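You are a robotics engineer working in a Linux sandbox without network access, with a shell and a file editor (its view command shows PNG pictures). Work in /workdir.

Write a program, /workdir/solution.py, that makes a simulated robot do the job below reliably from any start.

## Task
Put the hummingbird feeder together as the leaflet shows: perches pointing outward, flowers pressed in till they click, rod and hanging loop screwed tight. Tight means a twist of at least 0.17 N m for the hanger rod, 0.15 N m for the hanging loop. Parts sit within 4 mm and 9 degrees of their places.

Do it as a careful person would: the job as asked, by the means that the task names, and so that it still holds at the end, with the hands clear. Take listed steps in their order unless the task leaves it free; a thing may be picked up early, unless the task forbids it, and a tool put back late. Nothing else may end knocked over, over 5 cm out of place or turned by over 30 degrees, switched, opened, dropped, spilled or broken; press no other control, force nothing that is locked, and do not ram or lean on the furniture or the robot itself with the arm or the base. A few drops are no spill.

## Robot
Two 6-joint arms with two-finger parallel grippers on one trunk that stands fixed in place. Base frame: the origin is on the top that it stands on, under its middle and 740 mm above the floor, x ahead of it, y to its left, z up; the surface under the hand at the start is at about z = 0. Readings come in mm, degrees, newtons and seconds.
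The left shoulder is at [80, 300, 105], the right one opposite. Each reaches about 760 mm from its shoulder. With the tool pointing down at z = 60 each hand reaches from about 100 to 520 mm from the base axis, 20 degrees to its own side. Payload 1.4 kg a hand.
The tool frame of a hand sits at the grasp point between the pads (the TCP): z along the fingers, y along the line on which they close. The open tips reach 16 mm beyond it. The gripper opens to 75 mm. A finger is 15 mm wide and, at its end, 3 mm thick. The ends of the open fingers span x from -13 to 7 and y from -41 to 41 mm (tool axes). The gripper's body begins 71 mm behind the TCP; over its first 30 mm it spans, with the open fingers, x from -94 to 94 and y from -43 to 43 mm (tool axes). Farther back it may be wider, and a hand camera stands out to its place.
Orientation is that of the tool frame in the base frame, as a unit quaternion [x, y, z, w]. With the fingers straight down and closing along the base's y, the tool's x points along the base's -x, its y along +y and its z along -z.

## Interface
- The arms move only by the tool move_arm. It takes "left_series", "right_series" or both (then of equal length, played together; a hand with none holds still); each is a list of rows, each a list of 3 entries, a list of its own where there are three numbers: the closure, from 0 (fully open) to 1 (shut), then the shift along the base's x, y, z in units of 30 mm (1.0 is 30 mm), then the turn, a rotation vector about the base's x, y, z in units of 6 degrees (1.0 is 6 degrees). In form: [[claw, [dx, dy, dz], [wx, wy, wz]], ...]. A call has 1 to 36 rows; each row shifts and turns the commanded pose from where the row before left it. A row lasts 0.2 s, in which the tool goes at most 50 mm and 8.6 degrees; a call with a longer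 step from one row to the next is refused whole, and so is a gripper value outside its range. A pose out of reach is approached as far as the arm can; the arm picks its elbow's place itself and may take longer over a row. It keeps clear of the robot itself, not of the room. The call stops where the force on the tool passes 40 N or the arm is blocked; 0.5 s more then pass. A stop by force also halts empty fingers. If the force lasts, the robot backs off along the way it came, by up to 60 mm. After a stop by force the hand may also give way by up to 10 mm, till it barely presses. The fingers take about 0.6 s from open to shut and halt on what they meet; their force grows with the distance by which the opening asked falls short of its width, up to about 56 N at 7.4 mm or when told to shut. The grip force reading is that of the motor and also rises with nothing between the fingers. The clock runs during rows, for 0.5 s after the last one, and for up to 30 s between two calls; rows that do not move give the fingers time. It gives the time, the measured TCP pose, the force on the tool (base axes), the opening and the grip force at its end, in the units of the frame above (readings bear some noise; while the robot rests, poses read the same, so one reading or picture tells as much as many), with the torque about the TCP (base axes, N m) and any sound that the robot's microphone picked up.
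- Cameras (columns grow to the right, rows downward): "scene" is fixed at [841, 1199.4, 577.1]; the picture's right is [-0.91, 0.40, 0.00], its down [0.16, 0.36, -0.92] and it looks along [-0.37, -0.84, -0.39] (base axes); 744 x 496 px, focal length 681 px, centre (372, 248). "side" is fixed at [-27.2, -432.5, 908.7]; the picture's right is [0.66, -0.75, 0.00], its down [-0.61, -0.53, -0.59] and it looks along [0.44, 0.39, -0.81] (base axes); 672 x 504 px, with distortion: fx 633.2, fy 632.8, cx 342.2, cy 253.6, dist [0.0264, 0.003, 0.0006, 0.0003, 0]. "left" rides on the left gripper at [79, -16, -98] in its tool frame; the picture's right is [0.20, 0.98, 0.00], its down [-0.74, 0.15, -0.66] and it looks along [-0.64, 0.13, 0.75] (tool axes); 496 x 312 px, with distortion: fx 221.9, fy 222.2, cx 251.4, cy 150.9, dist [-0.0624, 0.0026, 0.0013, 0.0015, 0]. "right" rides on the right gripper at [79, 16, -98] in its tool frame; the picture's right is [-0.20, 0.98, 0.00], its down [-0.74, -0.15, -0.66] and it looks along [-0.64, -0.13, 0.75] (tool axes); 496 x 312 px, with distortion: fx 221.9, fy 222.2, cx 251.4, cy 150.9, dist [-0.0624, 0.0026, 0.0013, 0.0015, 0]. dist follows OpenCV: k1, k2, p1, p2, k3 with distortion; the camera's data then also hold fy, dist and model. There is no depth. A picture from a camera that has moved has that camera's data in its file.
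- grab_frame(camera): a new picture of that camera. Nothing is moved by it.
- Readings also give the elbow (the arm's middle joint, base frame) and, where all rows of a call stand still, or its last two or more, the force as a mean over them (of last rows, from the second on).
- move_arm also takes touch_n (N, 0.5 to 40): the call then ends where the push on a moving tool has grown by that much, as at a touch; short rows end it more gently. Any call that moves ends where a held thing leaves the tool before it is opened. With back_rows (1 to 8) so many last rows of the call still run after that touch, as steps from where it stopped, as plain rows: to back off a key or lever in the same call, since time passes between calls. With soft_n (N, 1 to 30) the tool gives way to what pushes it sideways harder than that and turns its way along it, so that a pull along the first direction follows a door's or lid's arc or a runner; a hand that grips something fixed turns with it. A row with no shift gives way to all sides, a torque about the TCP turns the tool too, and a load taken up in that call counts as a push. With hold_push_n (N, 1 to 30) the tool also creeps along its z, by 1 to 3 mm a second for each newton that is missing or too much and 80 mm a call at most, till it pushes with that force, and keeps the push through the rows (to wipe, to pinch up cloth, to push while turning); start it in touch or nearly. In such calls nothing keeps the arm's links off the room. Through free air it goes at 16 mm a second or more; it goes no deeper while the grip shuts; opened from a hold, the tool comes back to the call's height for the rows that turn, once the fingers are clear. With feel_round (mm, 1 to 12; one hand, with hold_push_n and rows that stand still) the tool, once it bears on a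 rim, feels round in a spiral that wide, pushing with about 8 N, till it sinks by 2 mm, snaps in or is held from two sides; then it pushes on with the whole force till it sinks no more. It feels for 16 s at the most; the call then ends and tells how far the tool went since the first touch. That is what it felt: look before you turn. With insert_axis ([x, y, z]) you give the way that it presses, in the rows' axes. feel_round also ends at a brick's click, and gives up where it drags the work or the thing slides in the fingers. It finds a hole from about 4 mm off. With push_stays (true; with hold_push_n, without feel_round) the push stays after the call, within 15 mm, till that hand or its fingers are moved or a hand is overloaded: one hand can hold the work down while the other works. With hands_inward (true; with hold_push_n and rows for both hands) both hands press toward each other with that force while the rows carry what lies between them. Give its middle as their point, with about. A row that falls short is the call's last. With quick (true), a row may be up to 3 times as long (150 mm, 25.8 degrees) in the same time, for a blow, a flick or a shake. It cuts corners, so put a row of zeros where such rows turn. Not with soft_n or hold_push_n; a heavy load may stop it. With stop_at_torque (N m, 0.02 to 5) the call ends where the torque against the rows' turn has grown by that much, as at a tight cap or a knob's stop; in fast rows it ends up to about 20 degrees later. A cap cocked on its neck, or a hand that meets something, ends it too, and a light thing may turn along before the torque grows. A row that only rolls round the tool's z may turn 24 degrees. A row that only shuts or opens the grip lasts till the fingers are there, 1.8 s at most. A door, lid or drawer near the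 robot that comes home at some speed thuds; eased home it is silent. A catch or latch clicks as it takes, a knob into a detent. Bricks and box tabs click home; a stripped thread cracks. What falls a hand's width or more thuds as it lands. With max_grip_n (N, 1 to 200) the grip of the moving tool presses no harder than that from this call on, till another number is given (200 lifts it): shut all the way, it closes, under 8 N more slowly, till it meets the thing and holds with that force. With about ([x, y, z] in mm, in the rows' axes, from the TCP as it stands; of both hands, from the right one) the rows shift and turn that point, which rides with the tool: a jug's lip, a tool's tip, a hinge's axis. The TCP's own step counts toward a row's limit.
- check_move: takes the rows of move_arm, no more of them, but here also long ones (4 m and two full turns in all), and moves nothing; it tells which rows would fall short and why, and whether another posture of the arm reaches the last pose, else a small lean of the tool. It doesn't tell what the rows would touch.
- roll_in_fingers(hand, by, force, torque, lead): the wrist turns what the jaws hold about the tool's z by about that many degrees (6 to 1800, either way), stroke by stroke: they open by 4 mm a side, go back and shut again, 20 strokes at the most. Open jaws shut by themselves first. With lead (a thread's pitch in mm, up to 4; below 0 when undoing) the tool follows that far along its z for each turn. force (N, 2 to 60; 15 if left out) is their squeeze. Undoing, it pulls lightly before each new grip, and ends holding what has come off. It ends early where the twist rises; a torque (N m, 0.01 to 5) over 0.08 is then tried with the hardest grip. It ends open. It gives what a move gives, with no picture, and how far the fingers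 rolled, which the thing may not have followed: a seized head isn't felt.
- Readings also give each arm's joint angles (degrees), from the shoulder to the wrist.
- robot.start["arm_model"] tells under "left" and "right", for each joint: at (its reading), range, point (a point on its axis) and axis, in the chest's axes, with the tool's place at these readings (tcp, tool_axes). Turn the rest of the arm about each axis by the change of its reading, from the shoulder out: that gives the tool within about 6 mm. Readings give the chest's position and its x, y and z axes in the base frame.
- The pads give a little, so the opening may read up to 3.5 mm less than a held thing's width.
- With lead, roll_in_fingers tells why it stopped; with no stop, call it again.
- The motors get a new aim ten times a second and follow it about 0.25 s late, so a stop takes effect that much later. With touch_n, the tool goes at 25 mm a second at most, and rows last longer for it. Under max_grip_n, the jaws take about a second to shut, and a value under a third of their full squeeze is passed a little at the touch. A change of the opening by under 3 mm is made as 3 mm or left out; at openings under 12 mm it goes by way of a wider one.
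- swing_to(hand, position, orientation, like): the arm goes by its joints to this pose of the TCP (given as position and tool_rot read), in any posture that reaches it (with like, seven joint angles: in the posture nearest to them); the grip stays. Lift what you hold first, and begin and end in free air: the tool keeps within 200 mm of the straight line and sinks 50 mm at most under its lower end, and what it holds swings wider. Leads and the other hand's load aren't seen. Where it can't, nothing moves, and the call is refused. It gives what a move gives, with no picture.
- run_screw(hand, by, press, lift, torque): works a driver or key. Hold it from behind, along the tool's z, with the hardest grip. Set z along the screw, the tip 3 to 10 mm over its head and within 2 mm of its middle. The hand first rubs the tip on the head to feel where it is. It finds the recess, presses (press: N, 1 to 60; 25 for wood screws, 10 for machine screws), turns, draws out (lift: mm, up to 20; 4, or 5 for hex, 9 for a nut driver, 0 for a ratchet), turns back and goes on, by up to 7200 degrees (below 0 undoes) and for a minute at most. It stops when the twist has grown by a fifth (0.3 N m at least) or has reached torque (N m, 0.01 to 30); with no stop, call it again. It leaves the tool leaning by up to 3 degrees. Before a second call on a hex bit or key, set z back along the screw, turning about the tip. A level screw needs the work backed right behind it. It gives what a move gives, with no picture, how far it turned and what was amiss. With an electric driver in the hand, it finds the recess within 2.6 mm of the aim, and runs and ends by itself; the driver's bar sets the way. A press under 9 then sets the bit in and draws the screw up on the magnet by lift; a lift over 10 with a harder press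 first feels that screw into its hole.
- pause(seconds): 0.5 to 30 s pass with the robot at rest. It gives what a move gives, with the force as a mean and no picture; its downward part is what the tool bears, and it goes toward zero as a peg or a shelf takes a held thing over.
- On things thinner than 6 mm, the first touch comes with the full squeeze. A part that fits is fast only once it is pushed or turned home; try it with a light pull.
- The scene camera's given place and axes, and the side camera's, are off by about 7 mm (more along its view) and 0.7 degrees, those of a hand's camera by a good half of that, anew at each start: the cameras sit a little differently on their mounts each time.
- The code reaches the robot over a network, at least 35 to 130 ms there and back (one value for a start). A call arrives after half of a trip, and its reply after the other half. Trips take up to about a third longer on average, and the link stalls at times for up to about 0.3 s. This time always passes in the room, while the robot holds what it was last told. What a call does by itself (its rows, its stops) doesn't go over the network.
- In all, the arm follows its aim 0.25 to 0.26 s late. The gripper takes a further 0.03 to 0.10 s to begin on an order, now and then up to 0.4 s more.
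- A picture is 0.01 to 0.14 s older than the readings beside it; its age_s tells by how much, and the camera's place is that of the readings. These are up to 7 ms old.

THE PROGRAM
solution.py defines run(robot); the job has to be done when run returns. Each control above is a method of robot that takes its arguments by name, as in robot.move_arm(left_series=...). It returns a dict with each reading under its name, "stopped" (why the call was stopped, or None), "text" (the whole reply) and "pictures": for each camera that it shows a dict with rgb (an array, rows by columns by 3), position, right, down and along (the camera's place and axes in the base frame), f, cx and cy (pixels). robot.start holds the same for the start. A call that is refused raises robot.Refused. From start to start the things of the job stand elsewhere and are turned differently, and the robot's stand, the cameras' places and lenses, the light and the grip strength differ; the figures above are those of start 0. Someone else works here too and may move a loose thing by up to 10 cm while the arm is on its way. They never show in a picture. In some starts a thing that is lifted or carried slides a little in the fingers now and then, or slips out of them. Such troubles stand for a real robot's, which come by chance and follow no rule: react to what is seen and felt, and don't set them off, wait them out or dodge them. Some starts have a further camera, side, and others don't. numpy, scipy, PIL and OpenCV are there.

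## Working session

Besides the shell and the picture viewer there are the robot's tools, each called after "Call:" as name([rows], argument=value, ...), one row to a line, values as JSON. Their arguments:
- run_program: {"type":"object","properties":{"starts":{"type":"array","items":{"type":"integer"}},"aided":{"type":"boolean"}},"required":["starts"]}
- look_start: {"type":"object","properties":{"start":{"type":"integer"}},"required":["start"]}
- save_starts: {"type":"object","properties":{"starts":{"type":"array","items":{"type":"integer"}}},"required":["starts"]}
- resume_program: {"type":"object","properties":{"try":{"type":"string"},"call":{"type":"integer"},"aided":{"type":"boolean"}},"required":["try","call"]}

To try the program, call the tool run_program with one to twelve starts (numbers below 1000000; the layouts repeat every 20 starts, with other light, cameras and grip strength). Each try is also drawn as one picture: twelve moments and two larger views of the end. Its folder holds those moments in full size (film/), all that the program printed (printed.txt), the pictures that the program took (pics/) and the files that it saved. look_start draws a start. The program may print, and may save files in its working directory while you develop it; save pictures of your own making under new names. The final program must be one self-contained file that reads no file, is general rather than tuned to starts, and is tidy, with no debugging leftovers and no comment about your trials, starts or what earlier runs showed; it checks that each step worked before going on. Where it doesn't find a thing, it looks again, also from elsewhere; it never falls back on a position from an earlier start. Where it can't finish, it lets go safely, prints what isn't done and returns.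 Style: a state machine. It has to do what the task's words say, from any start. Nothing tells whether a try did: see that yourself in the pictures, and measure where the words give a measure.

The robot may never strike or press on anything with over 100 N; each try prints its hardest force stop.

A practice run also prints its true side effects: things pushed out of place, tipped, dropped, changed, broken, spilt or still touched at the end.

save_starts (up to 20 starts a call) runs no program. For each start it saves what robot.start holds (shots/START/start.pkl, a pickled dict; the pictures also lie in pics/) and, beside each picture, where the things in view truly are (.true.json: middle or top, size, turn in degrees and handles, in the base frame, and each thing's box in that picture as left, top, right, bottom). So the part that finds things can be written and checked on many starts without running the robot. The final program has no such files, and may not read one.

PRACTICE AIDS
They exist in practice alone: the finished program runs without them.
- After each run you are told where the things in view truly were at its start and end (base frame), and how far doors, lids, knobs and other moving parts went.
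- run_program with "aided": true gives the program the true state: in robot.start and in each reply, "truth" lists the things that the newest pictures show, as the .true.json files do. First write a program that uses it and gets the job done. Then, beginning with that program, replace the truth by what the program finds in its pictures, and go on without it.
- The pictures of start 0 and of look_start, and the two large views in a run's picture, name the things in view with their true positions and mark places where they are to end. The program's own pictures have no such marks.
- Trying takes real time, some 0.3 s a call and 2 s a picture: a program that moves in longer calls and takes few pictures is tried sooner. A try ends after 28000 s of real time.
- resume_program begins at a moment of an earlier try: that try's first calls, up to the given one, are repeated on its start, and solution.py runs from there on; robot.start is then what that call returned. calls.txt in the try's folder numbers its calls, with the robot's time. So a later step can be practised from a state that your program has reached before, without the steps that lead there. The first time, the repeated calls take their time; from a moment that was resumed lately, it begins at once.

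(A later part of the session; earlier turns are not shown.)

View /workdir/tmp/o3.png

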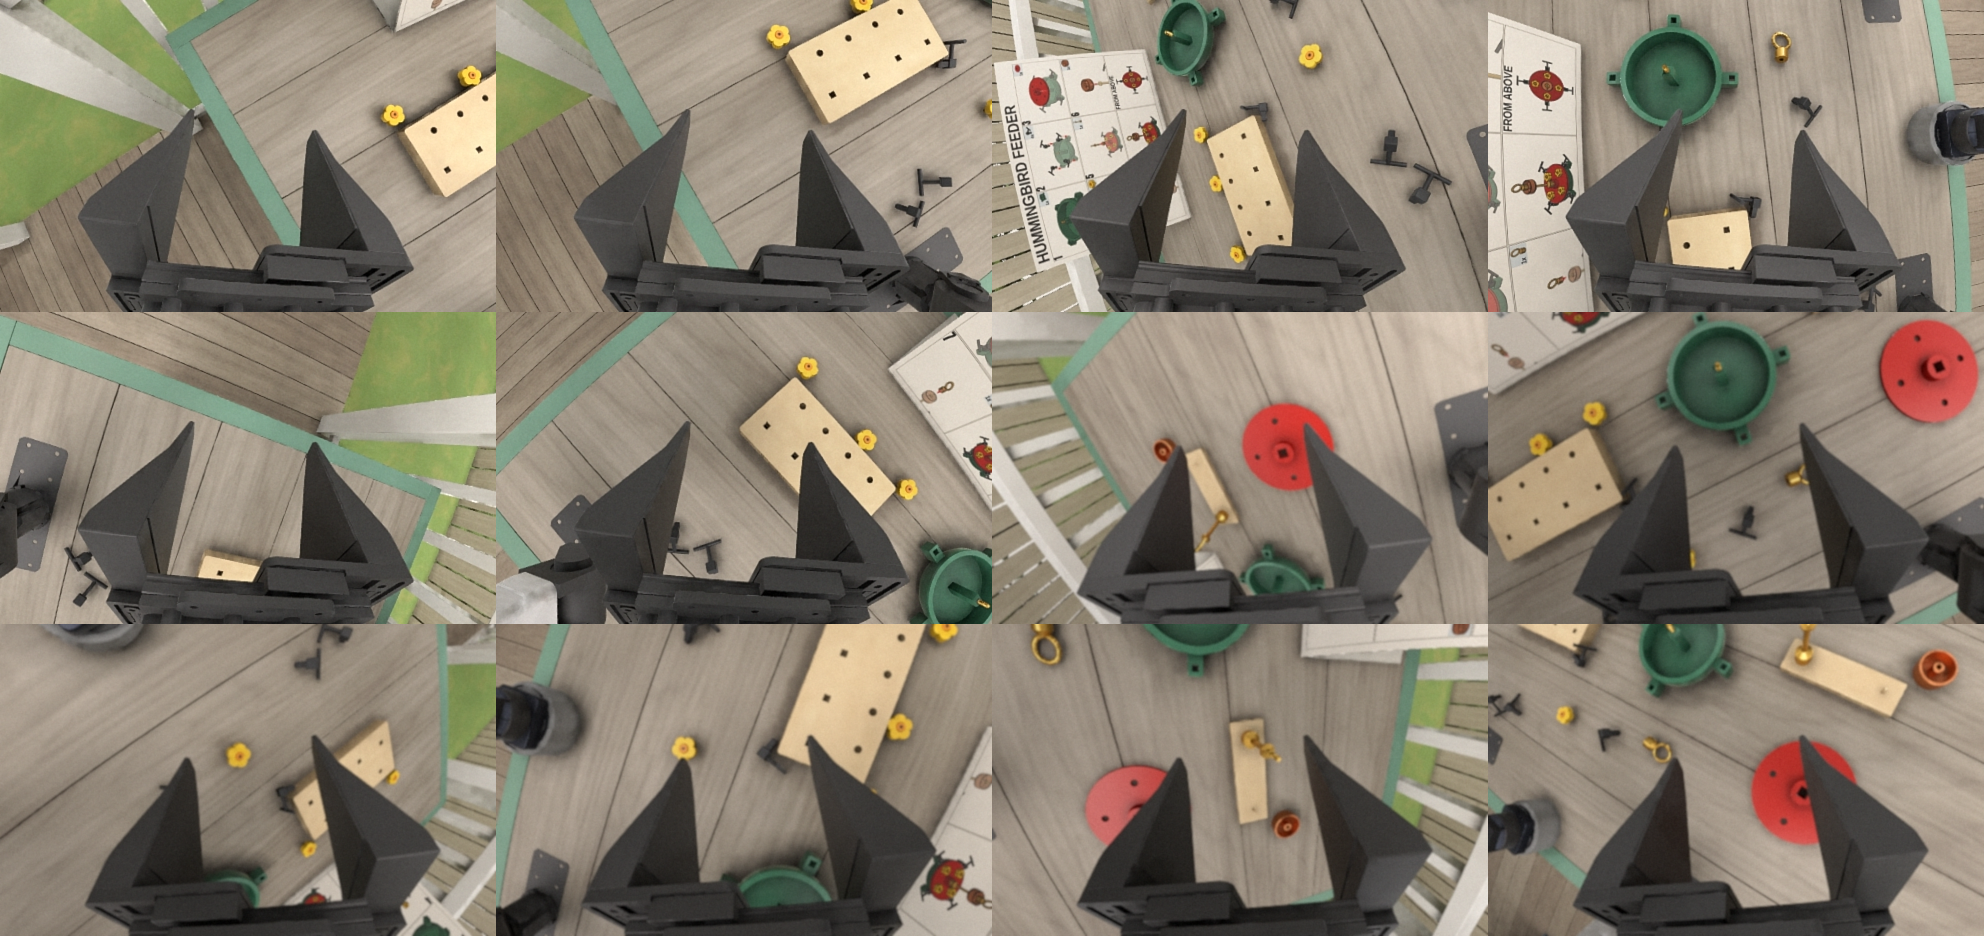

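```bash
cd /workdir; wc -l src/*.py tmp/*.py
```

```text
    19 src/e0.py
    43 src/e1.py
    55 src/e2.py
    39 src/e3.py
    43 src/e4.py
    89 src/kin0.py
   112 src/p00_head.py
    98 src/p10_mesh.py
    45 src/p15_parts.py
   285 src/p20_view.py
   126 src/p30_body.py
   198 src/p40_arm.py
   152 src/p50_world.py
   131 src/p60_calib.py
    56 src/p70_find.py
    23 tmp/b1.py
    14 tmp/b2.py
    22 tmp/ba1.py
    83 tmp/ba2.py
    14 tmp/ba3.py
    12 tmp/ba4.py
    22 tmp/c1.py
    17 tmp/c2.py
    57 tmp/c3.py
    26 tmp/c4.py
    10 tmp/c5.py
    13 tmp/crops.py
     7 tmp/d1.py
    22 tmp/dev.py
    12 tmp/f1.py
    15 tmp/k1.py
    19 tmp/k10.py
    19 tmp/k11.py
    37 tmp/k2.py
     9 tmp/k3.py
    32 tmp/k4.py
    61 tmp/k5.py
    19 tmp/k6.py
    13 tmp/k7.py
    17 tmp/k8.py
    39 tmp/k9.py
    14 tmp/lay.py
    22 tmp/mont.py
    16 tmp/plot.py
     7 tmp/q1.py
    53 tmp/shapes.py
    33 tmp/shapes2.py
     6 tmp/t1.py
    14 tmp/vlib.py
   164 tmp/xlib.py
  2454 total
```

```bash
cd /workdir; cat src/p00_head.py src/p10_mesh.py src/p15_parts.py src/p20_view.py
```

```text
"""Assembles the hummingbird feeder with two soft arms and their hand cameras."""
import copy
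import itertools

import cv2
import numpy as np
from scipy.optimize import least_squares
from scipy.spatial.transform import Rotation

cv2.setNumThreads(1)

# ---------------------------------------------------------------- rigid motions
DEG = np.pi / 180
X_AXIS, Y_AXIS, UP = np.eye(3)
DOWNWARD = np.diag([-1.0, 1.0, -1.0])


def rx(a):
    c, s = np.cos(a), np.sin(a)
    return np.array([[1, 0, 0], [0, c, -s], [0, s, c]])


def ry(a):
    c, s = np.cos(a), np.sin(a)
    return np.array([[c, 0, s], [0, 1, 0], [-s, 0, c]])


def rz(a):
    c, s = np.cos(a), np.sin(a)
    return np.array([[c, -s, 0], [s, c, 0], [0, 0, 1]])


def rotation(vector):
    return cv2.Rodrigues(np.asarray(vector, float))[0]


def rotvec(R):
    return Rotation.from_matrix(R).as_rotvec()


def pose(R=None, p=(0, 0, 0)):
    T = np.eye(4)
    if R is not None:
        T[:3, :3] = R
    T[:3, 3] = p
    return T


def shift(x=0.0, y=0.0, z=0.0):
    return pose(None, (x, y, z))


def inv(T):
    return pose(T[:3, :3].T, -T[:3, :3].T @ T[:3, 3])


def apply(T, points):
    return np.asarray(points, float) @ T[:3, :3].T + T[:3, 3]


def moved(T, by):
    return pose(T[:3, :3], T[:3, 3] + by)


def turned(T, R, about):
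    return pose(R @ T[:3, :3], about + R @ (T[:3, 3] - about))


def norm(v):
    return float(np.linalg.norm(v))


def unit(v):
    v = np.asarray(v, float)
    return v / (np.linalg.norm(v, axis=-1, keepdims=True) + 1e-12)


def angle_between(a, b):
    return float(np.arccos(np.clip(unit(a) @ unit(b), -1, 1)))


def align(a, b):
    """The least rotation that takes direction a to direction b."""
    axis = np.cross(a, b)
    if norm(axis) < 1e-9:
        axis = np.cross(a, (0.3, 0.5, 0.8))
    return rotation(unit(axis) * angle_between(a, b))


def gap(A, B):
    """Distance (mm) and angle (degrees) between two poses."""
    cosine = (np.trace(A[:3, :3].T @ B[:3, :3]) - 1) / 2
    return norm(A[:3, 3] - B[:3, 3]), float(np.arccos(np.clip(cosine, -1, 1)) / DEG)


def blend(A, B, t):
    R = rotation(t * rotvec(B[:3, :3] @ A[:3, :3].T)) @ A[:3, :3]
    return pose(R, A[:3, 3] + t * (B[:3, 3] - A[:3, 3]))


def wrap(a, period=2 * np.pi):
    return (a + period / 2) % period - period / 2


def heading(v):
    return float(np.arctan2(v[1], v[0]))


def sigmoid(x):
    return 1 / (1 + np.exp(-np.clip(x, -30, 30)))


# ---------------------------------------------------------------- meshes
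GREEN, RED, YELLOW, ORANGE, BRASS, COPPER, BLACK, WOOD, HOLE, FINGER, NOTHING = range(11)


class Mesh:
    """Closed triangle surfaces with a material for each face."""

    def __init__(self, V, F, material):
        self.V, self.F, self.material = V, F, material
        self.N = unit(np.cross(V[F[:, 1]] - V[F[:, 0]], V[F[:, 2]] - V[F[:, 0]]))
        self._edges = None

    def __add__(self, other):
        return Mesh(np.vstack([self.V, other.V]), np.vstack([self.F, other.F + len(self.V)]),
                    np.concatenate([self.material, other.material]))

    def at(self, T):
        return Mesh(apply(T, self.V), self.F, self.material)

    def edges(self):
        """Vertex pairs, the two faces of each, and whether it is sharp and convex."""
        if self._edges is None:
            half = np.vstack([self.F[:, [0, 1]], self.F[:, [1, 2]], self.F[:, [2, 0]]])
            face = np.tile(np.arange(len(self.F)), 3)
            order = np.argsort(half.min(1) * len(self.V) + half.max(1), kind="stable")
            E, f1, f2 = half[order[::2]], face[order[::2]], face[order[1::2]]
            bend = (self.N[f1] * self.N[f2]).sum(1)
            convex = (np.cross(self.N[f1], self.N[f2]) * (self.V[E[:, 1]] - self.V[E[:, 0]])).sum(1) > 0
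            keep = bend < 0.99999
            self._edges = E[keep], f1[keep], f2[keep], bend[keep] < 0.75, convex[keep]
        return self._edges


def union(meshes):
    return sum(meshes[1:], meshes[0])


def loft(rings, material, closed=False):
    """The solid through rings of equally many points that run anticlockwise, lowest first."""
    n, m = len(rings[0]), len(rings)
    i, j = np.arange(n), (np.arange(n) + 1) % n
    V, F = list(rings), []
    for k in range(m if closed else m - 1):
        a, b = k * n, (k + 1) % m * n
        F += [np.c_[a + i, a + j, b + j], np.c_[a + i, b + j, b + i]]
    if not closed:
        V += [rings[0].mean(0)[None], rings[-1].mean(0)[None]]
        F += [np.c_[j, i, 0 * i + m * n], np.c_[(m - 1) * n + i, (m - 1) * n + j, 0 * i + m * n + 1]]
    F = np.vstack(F)
    return Mesh(np.vstack(V), F, np.full(len(F), material))


def circle(r, z, n=24):
    a = np.arange(n) * 2 * np.pi / n
    r = r * (1 + (np.pi / n) ** 2 / 3)
    return np.c_[r * np.cos(a), r * np.sin(a), np.full(n, float(z))]


def square(side, z, n=24):
    ring = circle(1, z, n)
    ring[:, :2] *= side / 2 / np.abs(ring[:, :2]).max(1, keepdims=True)
    return ring


def rect(x0, x1, y0, y1, z):
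    return np.array([[x0, y0, z], [x1, y0, z], [x1, y1, z], [x0, y1, z]], float)


def box(x0, x1, y0, y1, z0, z1, material):
    return loft([rect(x0, x1, y0, y1, z0), rect(x0, x1, y0, y1, z1)], material)


def lathe(profile, material, n=24, closed=False):
    return loft([circle(r, z, n) for r, z in profile], material, closed)


def fourfold(mesh):
    return union([mesh.at(pose(rz(k * np.pi / 2))) for k in range(4)])


def cast(V, F, rays):
    """Face and depth at which rays from the origin meet a mesh; face -1 where they miss."""
    A, B, C = V[F[:, 0]], V[F[:, 1]], V[F[:, 2]]
    planes = np.stack([np.cross(B, C), np.cross(C, A), np.cross(A, B)])
    volume = (planes[0] * A).sum(1)
    flat = V[:, :2] / np.maximum(V[:, 2:], 1.0)
    near = (flat[F].max(1) >= rays[:, :2].min(0)) & (flat[F].min(1) <= rays[:, :2].max(0))
    front = np.flatnonzero((volume < -1e-6) & near.all(1))
    if not len(front):
        return np.full(len(rays), -1), np.full(len(rays), np.inf)
    planes = (planes[:, front] / volume[front, None]).astype(np.float32)
    a, b, c = (rays.astype(np.float32) @ p.T for p in planes)
    nearness = (a + b + c) * (np.minimum(np.minimum(a, b), c) >= -1e-7)
    best = nearness.argmax(1)
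    nearness = nearness[np.arange(len(rays)), best]
    return np.where(nearness > 0, front[best], -1), 1 / np.maximum(nearness, 1e-9)


# ---------------------------------------------------------------- the parts (mm, each standing on z = 0)
SOCKET_R, SOCKET_Z, PORT_R, RIM_Z = 86.1, 25.9, 50.1, 34.1


def make_basin():
    bowl = lathe([(56, 0), (64, 7.4), (71.1, 29), (71.1, RIM_Z), (63.3, RIM_Z), (63.5, 7.8)], GREEN, 40)
    socket = [rect(SOCKET_R - 4.3, SOCKET_R + 4.3, -4.3, 4.3, z) for z in (SOCKET_Z, 10)]
    lug = loft([rect(64, 94.7, -8.85, 8.85, z) for z in (8, SOCKET_Z)] + socket, GREEN)
    return bowl + fourfold(lug) + box(-7, 7, -7, 7, 2, 51.6, GREEN) + lathe([(2.85, 50), (2.85, 66.5), (2, 67.3)], BRASS, 12)


def make_cover():
    rings = [circle(74.5, 0, 40), circle(74.5, 5.7, 40), circle(16.8, 5.7, 40), circle(16.8, 19.4, 40), square(14.7, 19.4, 40), square(14.7, 0, 40)]
    return loft(rings, RED, True) + fourfold(lathe([(4.8, 5.2), (4.8, 5.73)], HOLE, 12).at(shift(PORT_R)))


def make_flower():
    a = np.arange(40) * 9 * DEG
    off = wrap(a, 72 * DEG)
    r = 8.26 * np.cos(off) + np.sqrt(8.0 ** 2 - (8.26 * np.sin(off)) ** 2)
    petals = loft([np.c_[r * np.cos(a), r * np.sin(a), 0 * a + z] for z in (11.9, 20.3)], YELLOW)
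    return petals + lathe([(2.8, 0), (4, 3.5), (4, 13)], YELLOW, 12) + lathe([(5.7, 19), (5.7, 20.7)], ORANGE, 12)


def make_perch():
    peg = loft([rect(-s, s, -s, s, z) for s, z in ((2.7, 0), (4.0, 3.2), (4.0, 18))], BLACK)
    arm = lathe([(2.85, 0), (2.85, 32)], BLACK, 10).at(pose(ry(np.pi / 2), (0, 0, 25.9)))
    bar = lathe([(2.85, -21), (2.85, 21)], BLACK, 10).at(pose(rx(np.pi / 2), (32, 0, 25.9)))
    return peg + box(-6.55, 6.55, -6.65, 6.65, 17.3, 30.5, BLACK) + arm + bar


def make_moat():
    return lathe([(22.7, 0), (24.7, 1.8), (24.7, 19.6), (21.7, 19.6), (21.9, 3.5), (7.1, 3.5), (7.1, 19.5), (3.1, 19.5), (3.1, 0)], COPPER, 28, True)


def make_rod():
    return lathe([(12.1, 0), (12.1, 14.4), (3.75, 20.8), (3.75, 71.6), (8.85, 71.6), (8.85, 74.7), (2.75, 74.7), (2.75, 106.2)], BRASS, 16)


def make_loop():
    a = np.arange(8) * np.pi / 4
    ring = lathe(list(zip(13.65 + 2.55 * np.cos(a), 2.55 * np.sin(a))), BRASS, 16, True).at(pose(rx(np.pi / 2), (0, 0, 32.4)))
    return lathe([(3.1, 10), (3.1, 0), (9.85, 0), (9.85, 13.6), (3.4, 19.8)], BRASS, 16) + ring


# ---------------------------------------------------------------- pictures
class View:
    """A picture, the pose T of its camera, and what stands in front of the things looked for."""

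    def __init__(self, picture, T=None, blockers=None):
        self.rgb = np.asarray(picture["rgb"]).astype(np.float32)
        self.height, self.width = self.rgb.shape[:2]
        self.focal = np.array([picture["f"], picture.get("fy", picture["f"])], float)
        self.centre = np.array([picture["cx"], picture["cy"]], float) - 0.5
        self.dist = np.asarray(picture.get("dist", np.zeros(5)), float)
        self.T = stated_pose(picture) if T is None else T
        self.blockers = blockers
        self.white = None
        self.clear = np.ones((self.height, self.width), np.float32)   # 0 where the robot is in the way
        self._maps = {}

    def pixels(self, P):
        """Pixels of points that are given in the camera's frame."""
        x, y = (P[:, :2] / np.maximum(P[:, 2:], 1.0)).T
        k1, k2, p1, p2, k3 = self.dist
        r2 = np.minimum(x * x + y * y, 3.0)
        k = 1 + r2 * (k1 + r2 * (k2 + r2 * k3))
        return np.c_[x * k + 2 * p1 * x * y + p2 * (r2 + 2 * x * x),
                     y * k + 2 * p2 * x * y + p1 * (r2 + 2 * y * y)] * self.focal + self.centre

    def project(self, points):
        return self.pixels(apply(inv(self.T), np.atleast_2d(points)))

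    def rays(self, pixels):
        """Directions in the camera's frame, with a depth of one."""
        pixels = np.atleast_2d(pixels)
        rays = np.c_[(pixels - self.centre) / self.focal, np.ones(len(pixels))]
        for _ in range(8):
            rays[:, :2] += (pixels - self.pixels(rays)) / self.focal
        return rays

    def on_level(self, pixels, z):
        """Where the rays through pixels meet the level plane at height z."""
        d = self.rays(pixels) @ self.T[:3, :3].T
        return self.T[:3, 3] + d * ((z - self.T[2, 3]) / np.minimum(d[:, 2], -1e-3))[:, None]

    def inside(self, pixels, border=0):
        return ((pixels >= border) & (pixels <= np.array([self.width, self.height]) - 1 - border)).all(-1)

    def silhouette(self, mesh):
        """The pixels that a mesh covers."""
        P = apply(inv(self.T), mesh.V)
        mask = np.zeros((self.height, self.width), np.uint8)
        for corners in np.round(self.pixels(P) * 16).astype(np.int32)[mesh.F[(P[mesh.F, 2] > 10).all(1)]]:
            cv2.fillConvexPoly(mask, corners, 1, cv2.LINE_8, 4)
        return mask

    def hide(self, balls):
        """Marks what the gripper and some balls cover as not seen."""
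        mask = cv2.dilate(self.silhouette(self.blockers.at(self.T)), np.ones((11, 11), np.uint8))
        P = apply(inv(self.T), balls[:, :3])
        for centre, depth, radius in zip(self.pixels(P), P[:, 2], balls[:, 3]):
            if depth > 1.5 * radius:
                cv2.circle(mask, centre.astype(int).tolist(), int(1.2 * radius * self.focal[0] / depth + 4), 1, -1)
        self.clear = 1 - mask.astype(np.float32)

    def tones(self):
        """Log lightness, redness and yellowness of each pixel, measured from the table's."""
        if "tones" not in self._maps:
            r, g, b = cv2.split(np.log(cv2.GaussianBlur(self.rgb, (0, 0), 0.6) + 8))
            tones = np.dstack([(r + g + b) / 3, r - g, g - b])
            if self.white is None:
                sample = tones[::4, ::4].reshape(-1, 3)
                plain = (np.abs(sample[:, 1]) < 0.22) & (np.abs(sample[:, 2]) < 0.3)
                plain &= sample[:, 0] > np.percentile(sample[:, 0], 80) - 0.7
                self.white = np.median(sample[plain] if plain.sum() > 50 else sample, 0)
            self._maps["tones"] = cv2.split(tones - self.white.astype(np.float32))
        return self._maps["tones"]

    def chance(self, material):
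        """How much each pixel looks like a material, from 0 to 1."""
        if material not in self._maps:
            self._maps[material] = colour_chance(material, *self.tones()).astype(np.float32)
        return self._maps[material]


def stated_pose(picture):
    u, _, v = np.linalg.svd(np.stack([picture["right"], picture["down"], picture["along"]], 1))
    return pose(u @ v, picture["position"])


def colour_chance(material, light, red, yellow):
    if material == GREEN:
        return sigmoid((-red - 0.22) / 0.05)
    if material == RED:
        return sigmoid((red - 0.45) / 0.08) * sigmoid((0.3 * red - yellow) / 0.06)
    if material == YELLOW:
        return sigmoid((yellow - 0.42) / 0.08) * sigmoid((0.08 + 0.16 * yellow - red) / 0.04)
    if material == BRASS:
        return sigmoid((yellow + 0.5 * red - 0.42) / 0.08) * sigmoid((0.8 * yellow - red) / 0.06)
    if material in (COPPER, ORANGE):
        return sigmoid((red - 0.26) / 0.05) * sigmoid((red - 0.45 * yellow) / 0.05)
    if material in (BLACK, FINGER):
        return sigmoid((-light - 0.6) / 0.12) * sigmoid((0.3 - np.hypot(red + 0.08, yellow + 0.1)) / 0.05)
    if material == WOOD:
        return sigmoid((yellow - 0.08) / 0.025) * sigmoid((0.45 - yellow) / 0.05) * sigmoid((0.25 - np.abs(red)) / 0.04)
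    return np.full_like(light, 0.5)


def sample(image, pixels):
    pixels = pixels.astype(np.float32)
    return cv2.remap(image, pixels[..., 0], pixels[..., 1], cv2.INTER_LINEAR, borderMode=cv2.BORDER_REPLICATE)


# ---------------------------------------------------------------- fitting models to edges
class Outline:
    """Points on the edges of a posed mesh that a view can see, with what lies on either side."""

    def __init__(self, view, mesh, T, others=None, most=260):
        C = inv(view.T) @ T
        V = apply(C, mesh.V)
        E, f1, f2, sharp, convex = mesh.edges()
        facing = ((mesh.N @ C[:3, :3].T) * V[mesh.F[:, 0]]).sum(1) < 0
        a, b = V[E[:, 0]], V[E[:, 1]]
        shown = np.where(facing[f1] == facing[f2], sharp & facing[f1], convex)
        shown = np.flatnonzero(shown & (np.minimum(a[:, 2], b[:, 2]) > 15))
        pa, pb = view.pixels(a[shown]), view.pixels(b[shown])
        length = np.linalg.norm(pb - pa, axis=1) * (view.inside(pa, -40) | view.inside(pb, -40))
        ends = np.cumsum(length)
        total = ends[-1] if len(ends) else 0.0
        self.spacing = max(1.5, total / most)
        along = np.arange(self.spacing / 2, total, self.spacing)
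        k = np.searchsorted(ends, along)
        t = (1 - (ends[k] - along) / length[k])[:, None]
        self.edge, self.t = E[shown[k]], t
        P = a[shown[k]] * (1 - t) + b[shown[k]] * t
        self.pixel = view.pixels(P)
        tangent = unit(view.pixels(P + 0.3 * unit(b[shown[k]] - a[shown[k]])) - self.pixel)
        self.normal = np.c_[tangent[:, 1], -tangent[:, 0]]
        self.point = apply(inv(C), P)
        self.inner = self.outer = np.zeros(len(P), int)
        self.all = len(P)
        if not len(P):
            return
        F, material, N = mesh.F, mesh.material, mesh.N @ C[:3, :3].T
        for extra in (None if others is None else others.at(inv(view.T)), view.blockers):
            if extra is not None:
                F, V = np.vstack([F, extra.F + len(V)]), np.vstack([V, extra.V])
                material, N = np.concatenate([material, extra.material]), np.vstack([N, extra.N])
        ray = P / P[:, 2:]
        aside = np.c_[1.3 * self.normal / view.focal, np.zeros(len(P))]
        face, depth = (v.reshape(3, -1) for v in cast(V, F, np.vstack([ray, ray - aside, ray + aside])))
        flip = depth[2] < depth[1]
        self.normal[flip] *= -1
        near, far = np.where(flip, face[2], face[1]), np.where(flip, face[1], face[2])
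        material = np.append(material, NOTHING)
        self.inner, self.outer = material[near], material[far]
        step = np.abs(depth[1] - depth[2]) > 0.03 * P[:, 2]
        distinct = (self.inner != self.outer) | step | ((N[near] * N[far]).sum(1) < 0.85)
        own = ((near >= 0) & (near < len(mesh.F))) | ((far >= 0) & (far < len(mesh.F)) & (self.inner != FINGER))
        self.keep((depth[0] > P[:, 2] - 0.8) & (near >= 0) & own & distinct & view.inside(self.pixel, 2))

    def keep(self, which):
        for name in ("edge", "t", "pixel", "normal", "point", "inner", "outer"):
            setattr(self, name, getattr(self, name)[which])

    def border(self):
        """Which points part two materials that differ in colour."""
        alike = np.isin(self.inner, (BLACK, FINGER)) & np.isin(self.outer, (BLACK, FINGER))
        return (self.inner != self.outer) & ~alike


def edge_candidates(view, outline, reach):
    """Offsets along each normal at which the picture has an edge, and how well each one suits."""
    steps = np.arange(-reach - 3, reach + 3.01, 0.5)
    line = outline.pixel[:, None] + steps[None, :, None] * outline.normal[:, None]
    beside = outline.normal[:, None, ::-1] * [1, -1]
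    colour = (sample(view.rgb, line - beside) + sample(view.rgb, line) + sample(view.rgb, line + beside)) / 3
    shiny = (outline.inner == BRASS) & outline.border()
    grey = colour[shiny].mean(2, keepdims=True)
    colour[shiny] = (colour[shiny] + 8) / (grey + 8) * (0.35 * grey + 0.65 * grey.mean(1, keepdims=True))
    slope = np.linalg.norm(colour[:, 8:-4] + colour[:, 7:-5] - colour[:, 5:-7] - colour[:, 4:-8], axis=2) / 2
    lightness = np.minimum(colour[:, 9:-3].mean(2), colour[:, 3:-9].mean(2))
    before, middle, after = slope[:, :-2], slope[:, 1:-1], slope[:, 2:]
    peak = (middle > before) & (middle >= after)
    offset = steps[7:-7] + 0.25 * np.clip((after - before) / (2 * middle - before - after + 1e-6), -1, 1)
    strength = (middle / (5 + 0.12 * lightness[:, 1:-1])) ** 2
    suits = np.zeros_like(middle)
    border = outline.border()
    for inner, outer in set(zip(outline.inner, outline.outer)):
        rows = (outline.inner == inner) & (outline.outer == outer)
        mine = sample(view.chance(outer if inner == HOLE else inner), line[rows])
        low, high = (mine[:, 2:-12] + mine[:, 4:-10]) / 2, (mine[:, 12:-2] + mine[:, 10:-4]) / 2
        if inner == HOLE:
            suits[rows] = 0.8 * high
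        elif outer == HOLE:
            suits[rows] = 0.8 * low
        elif border[rows][0]:
            suits[rows] = low * (1 - high) + 0.08 * low + 0.01
        else:
            suits[rows] = 0.4 * low * high
    return offset, peak * suits * strength / (1 + strength) * view.inside(line[:, 7:-7], 1)


def pixel_jacobian(view, T, outline, pivot):
    """Offsets of the outline's points along their normals, and their change with a small motion."""
    world = apply(T, outline.point)
    P = apply(inv(view.T), world)
    n = outline.normal * view.focal
    along = np.c_[n, -(n * P[:, :2]).sum(1) / P[:, 2]] / P[:, 2:] @ view.T[:3, :3].T
    offset = ((view.pixels(P) - outline.pixel) * outline.normal).sum(1)
    return offset, np.c_[along, np.cross(world - pivot, along)]


def match(candidates, offset, blur):
    """Each point's distance to the edge that it most likely belongs to, and its weight."""
    where, suits = candidates
    miss = where - offset[:, None]
    weight = suits * np.exp(-0.5 * (miss / blur) ** 2)
    sharp = weight ** 2
    return (sharp * miss).sum(1) / (sharp.sum(1) + 1e-12), weight.sum(1) / (weight.sum(1) + 0.15)


def spread(shift_mm, turn_deg, axes=None):
    """The information matrix of a pose that is known to these tolerances along the given axes."""
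    info = np.diag(1 / np.r_[np.broadcast_to(shift_mm, 3), np.broadcast_to(turn_deg, 3) * DEG] ** 2)
    frame = np.kron(np.eye(2), np.eye(3) if axes is None else axes)
    return frame @ info @ frame.T


def difference(T, prior, centre):
    return np.r_[apply(T, centre) - apply(prior, centre), rotvec(T[:3, :3] @ prior[:3, :3].T)]


class Fit:
    """A fitted pose T; score is the share of the model's border that the pictures bear out."""

    def __init__(self, T, score=0.0, seen=0.0, info=None):
        self.T, self.score, self.seen, self.info = T, score, seen, info


def fit(views, mesh, T, info, others=None, reach=8, prior=None, centre=None, most=260):
    """Moves a mesh from pose T until its edges lie on those of the pictures, which may look a little swollen or shrunk."""
    prior = T if prior is None else prior
    centre = (mesh.V.min(0) + mesh.V.max(0)) / 2 if centre is None else centre
    swell = 0.0
    for span in [r for r in (16, 8, 4) if r <= reach] + [2.5]:
        outlines = [(v, o) for v in views for o in [Outline(v, mesh, T, others, most)] if len(o.point)]
        if not outlines:
            return Fit(T)
        found = [edge_candidates(v, o, span) for v, o in outlines]
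        for blur in np.geomspace(span * 0.55, max(span * 0.22, 0.6), 5):
            pivot = apply(T, centre)
            H, g = np.pad(info, (0, 1)), np.r_[-info @ difference(T, prior, centre), -swell / 0.25 ** 2]
            H[6, 6] = 1 / 0.25 ** 2
            good = count = 0.0
            for (view, outline), candidates in zip(outlines, found):
                offset, J = pixel_jacobian(view, T, outline, pivot)
                border = outline.border()
                J = np.c_[J, outline.outer == NOTHING]
                miss, weight = match(candidates, offset + swell * J[:, 6], blur)
                good += outline.spacing * (weight[border] > 0.5).sum()
                count += outline.spacing * border.sum()
                weight = weight * min(outline.spacing / 4, 1) / (0.7 * blur) ** 2
                H += J.T @ (J * weight[:, None])
                g += J.T @ (weight * miss)
            step = np.linalg.solve(H, g)
            T, swell = moved(turned(T, rotation(step[3:6]), pivot), step[:3]), swell + step[6]
    return Fit(T, good / max(count, 1), count, H[:6, :6] - np.outer(H[6, :6], H[6, :6]) / H[6, 6])


def best_shift(view, mesh, T, reach, others=None):
    """Slides a mesh across the picture to where its colours agree best with it."""
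    outline = Outline(view, mesh, T, others, 200)
    outline.keep(outline.border() & (outline.inner != HOLE))
    if len(outline.point) < 8:
        return T
    stride = max(1.5, reach / 14)
    steps = np.arange(-reach, reach + 0.1, stride)
    shifts = np.stack(np.meshgrid(steps, steps), -1).reshape(-1, 1, 2)
    score = -0.08 * len(outline.point) * (shifts[:, 0] ** 2).sum(1) / reach ** 2
    for material in set(outline.inner):
        rows = outline.inner == material
        at, across = outline.pixel[rows] + shifts, max(1.8, 0.8 * stride) * outline.normal[rows]
        score += (sample(view.chance(material), at - across) - sample(view.chance(material), at + across)).sum(1)
    middle = outline.pixel.mean(0)
    before, after = view.rays([middle, middle + shifts[score.argmax(), 0]]) @ view.T[:3, :3].T
    return turned(T, align(before, after), view.T[:3, 3])
```

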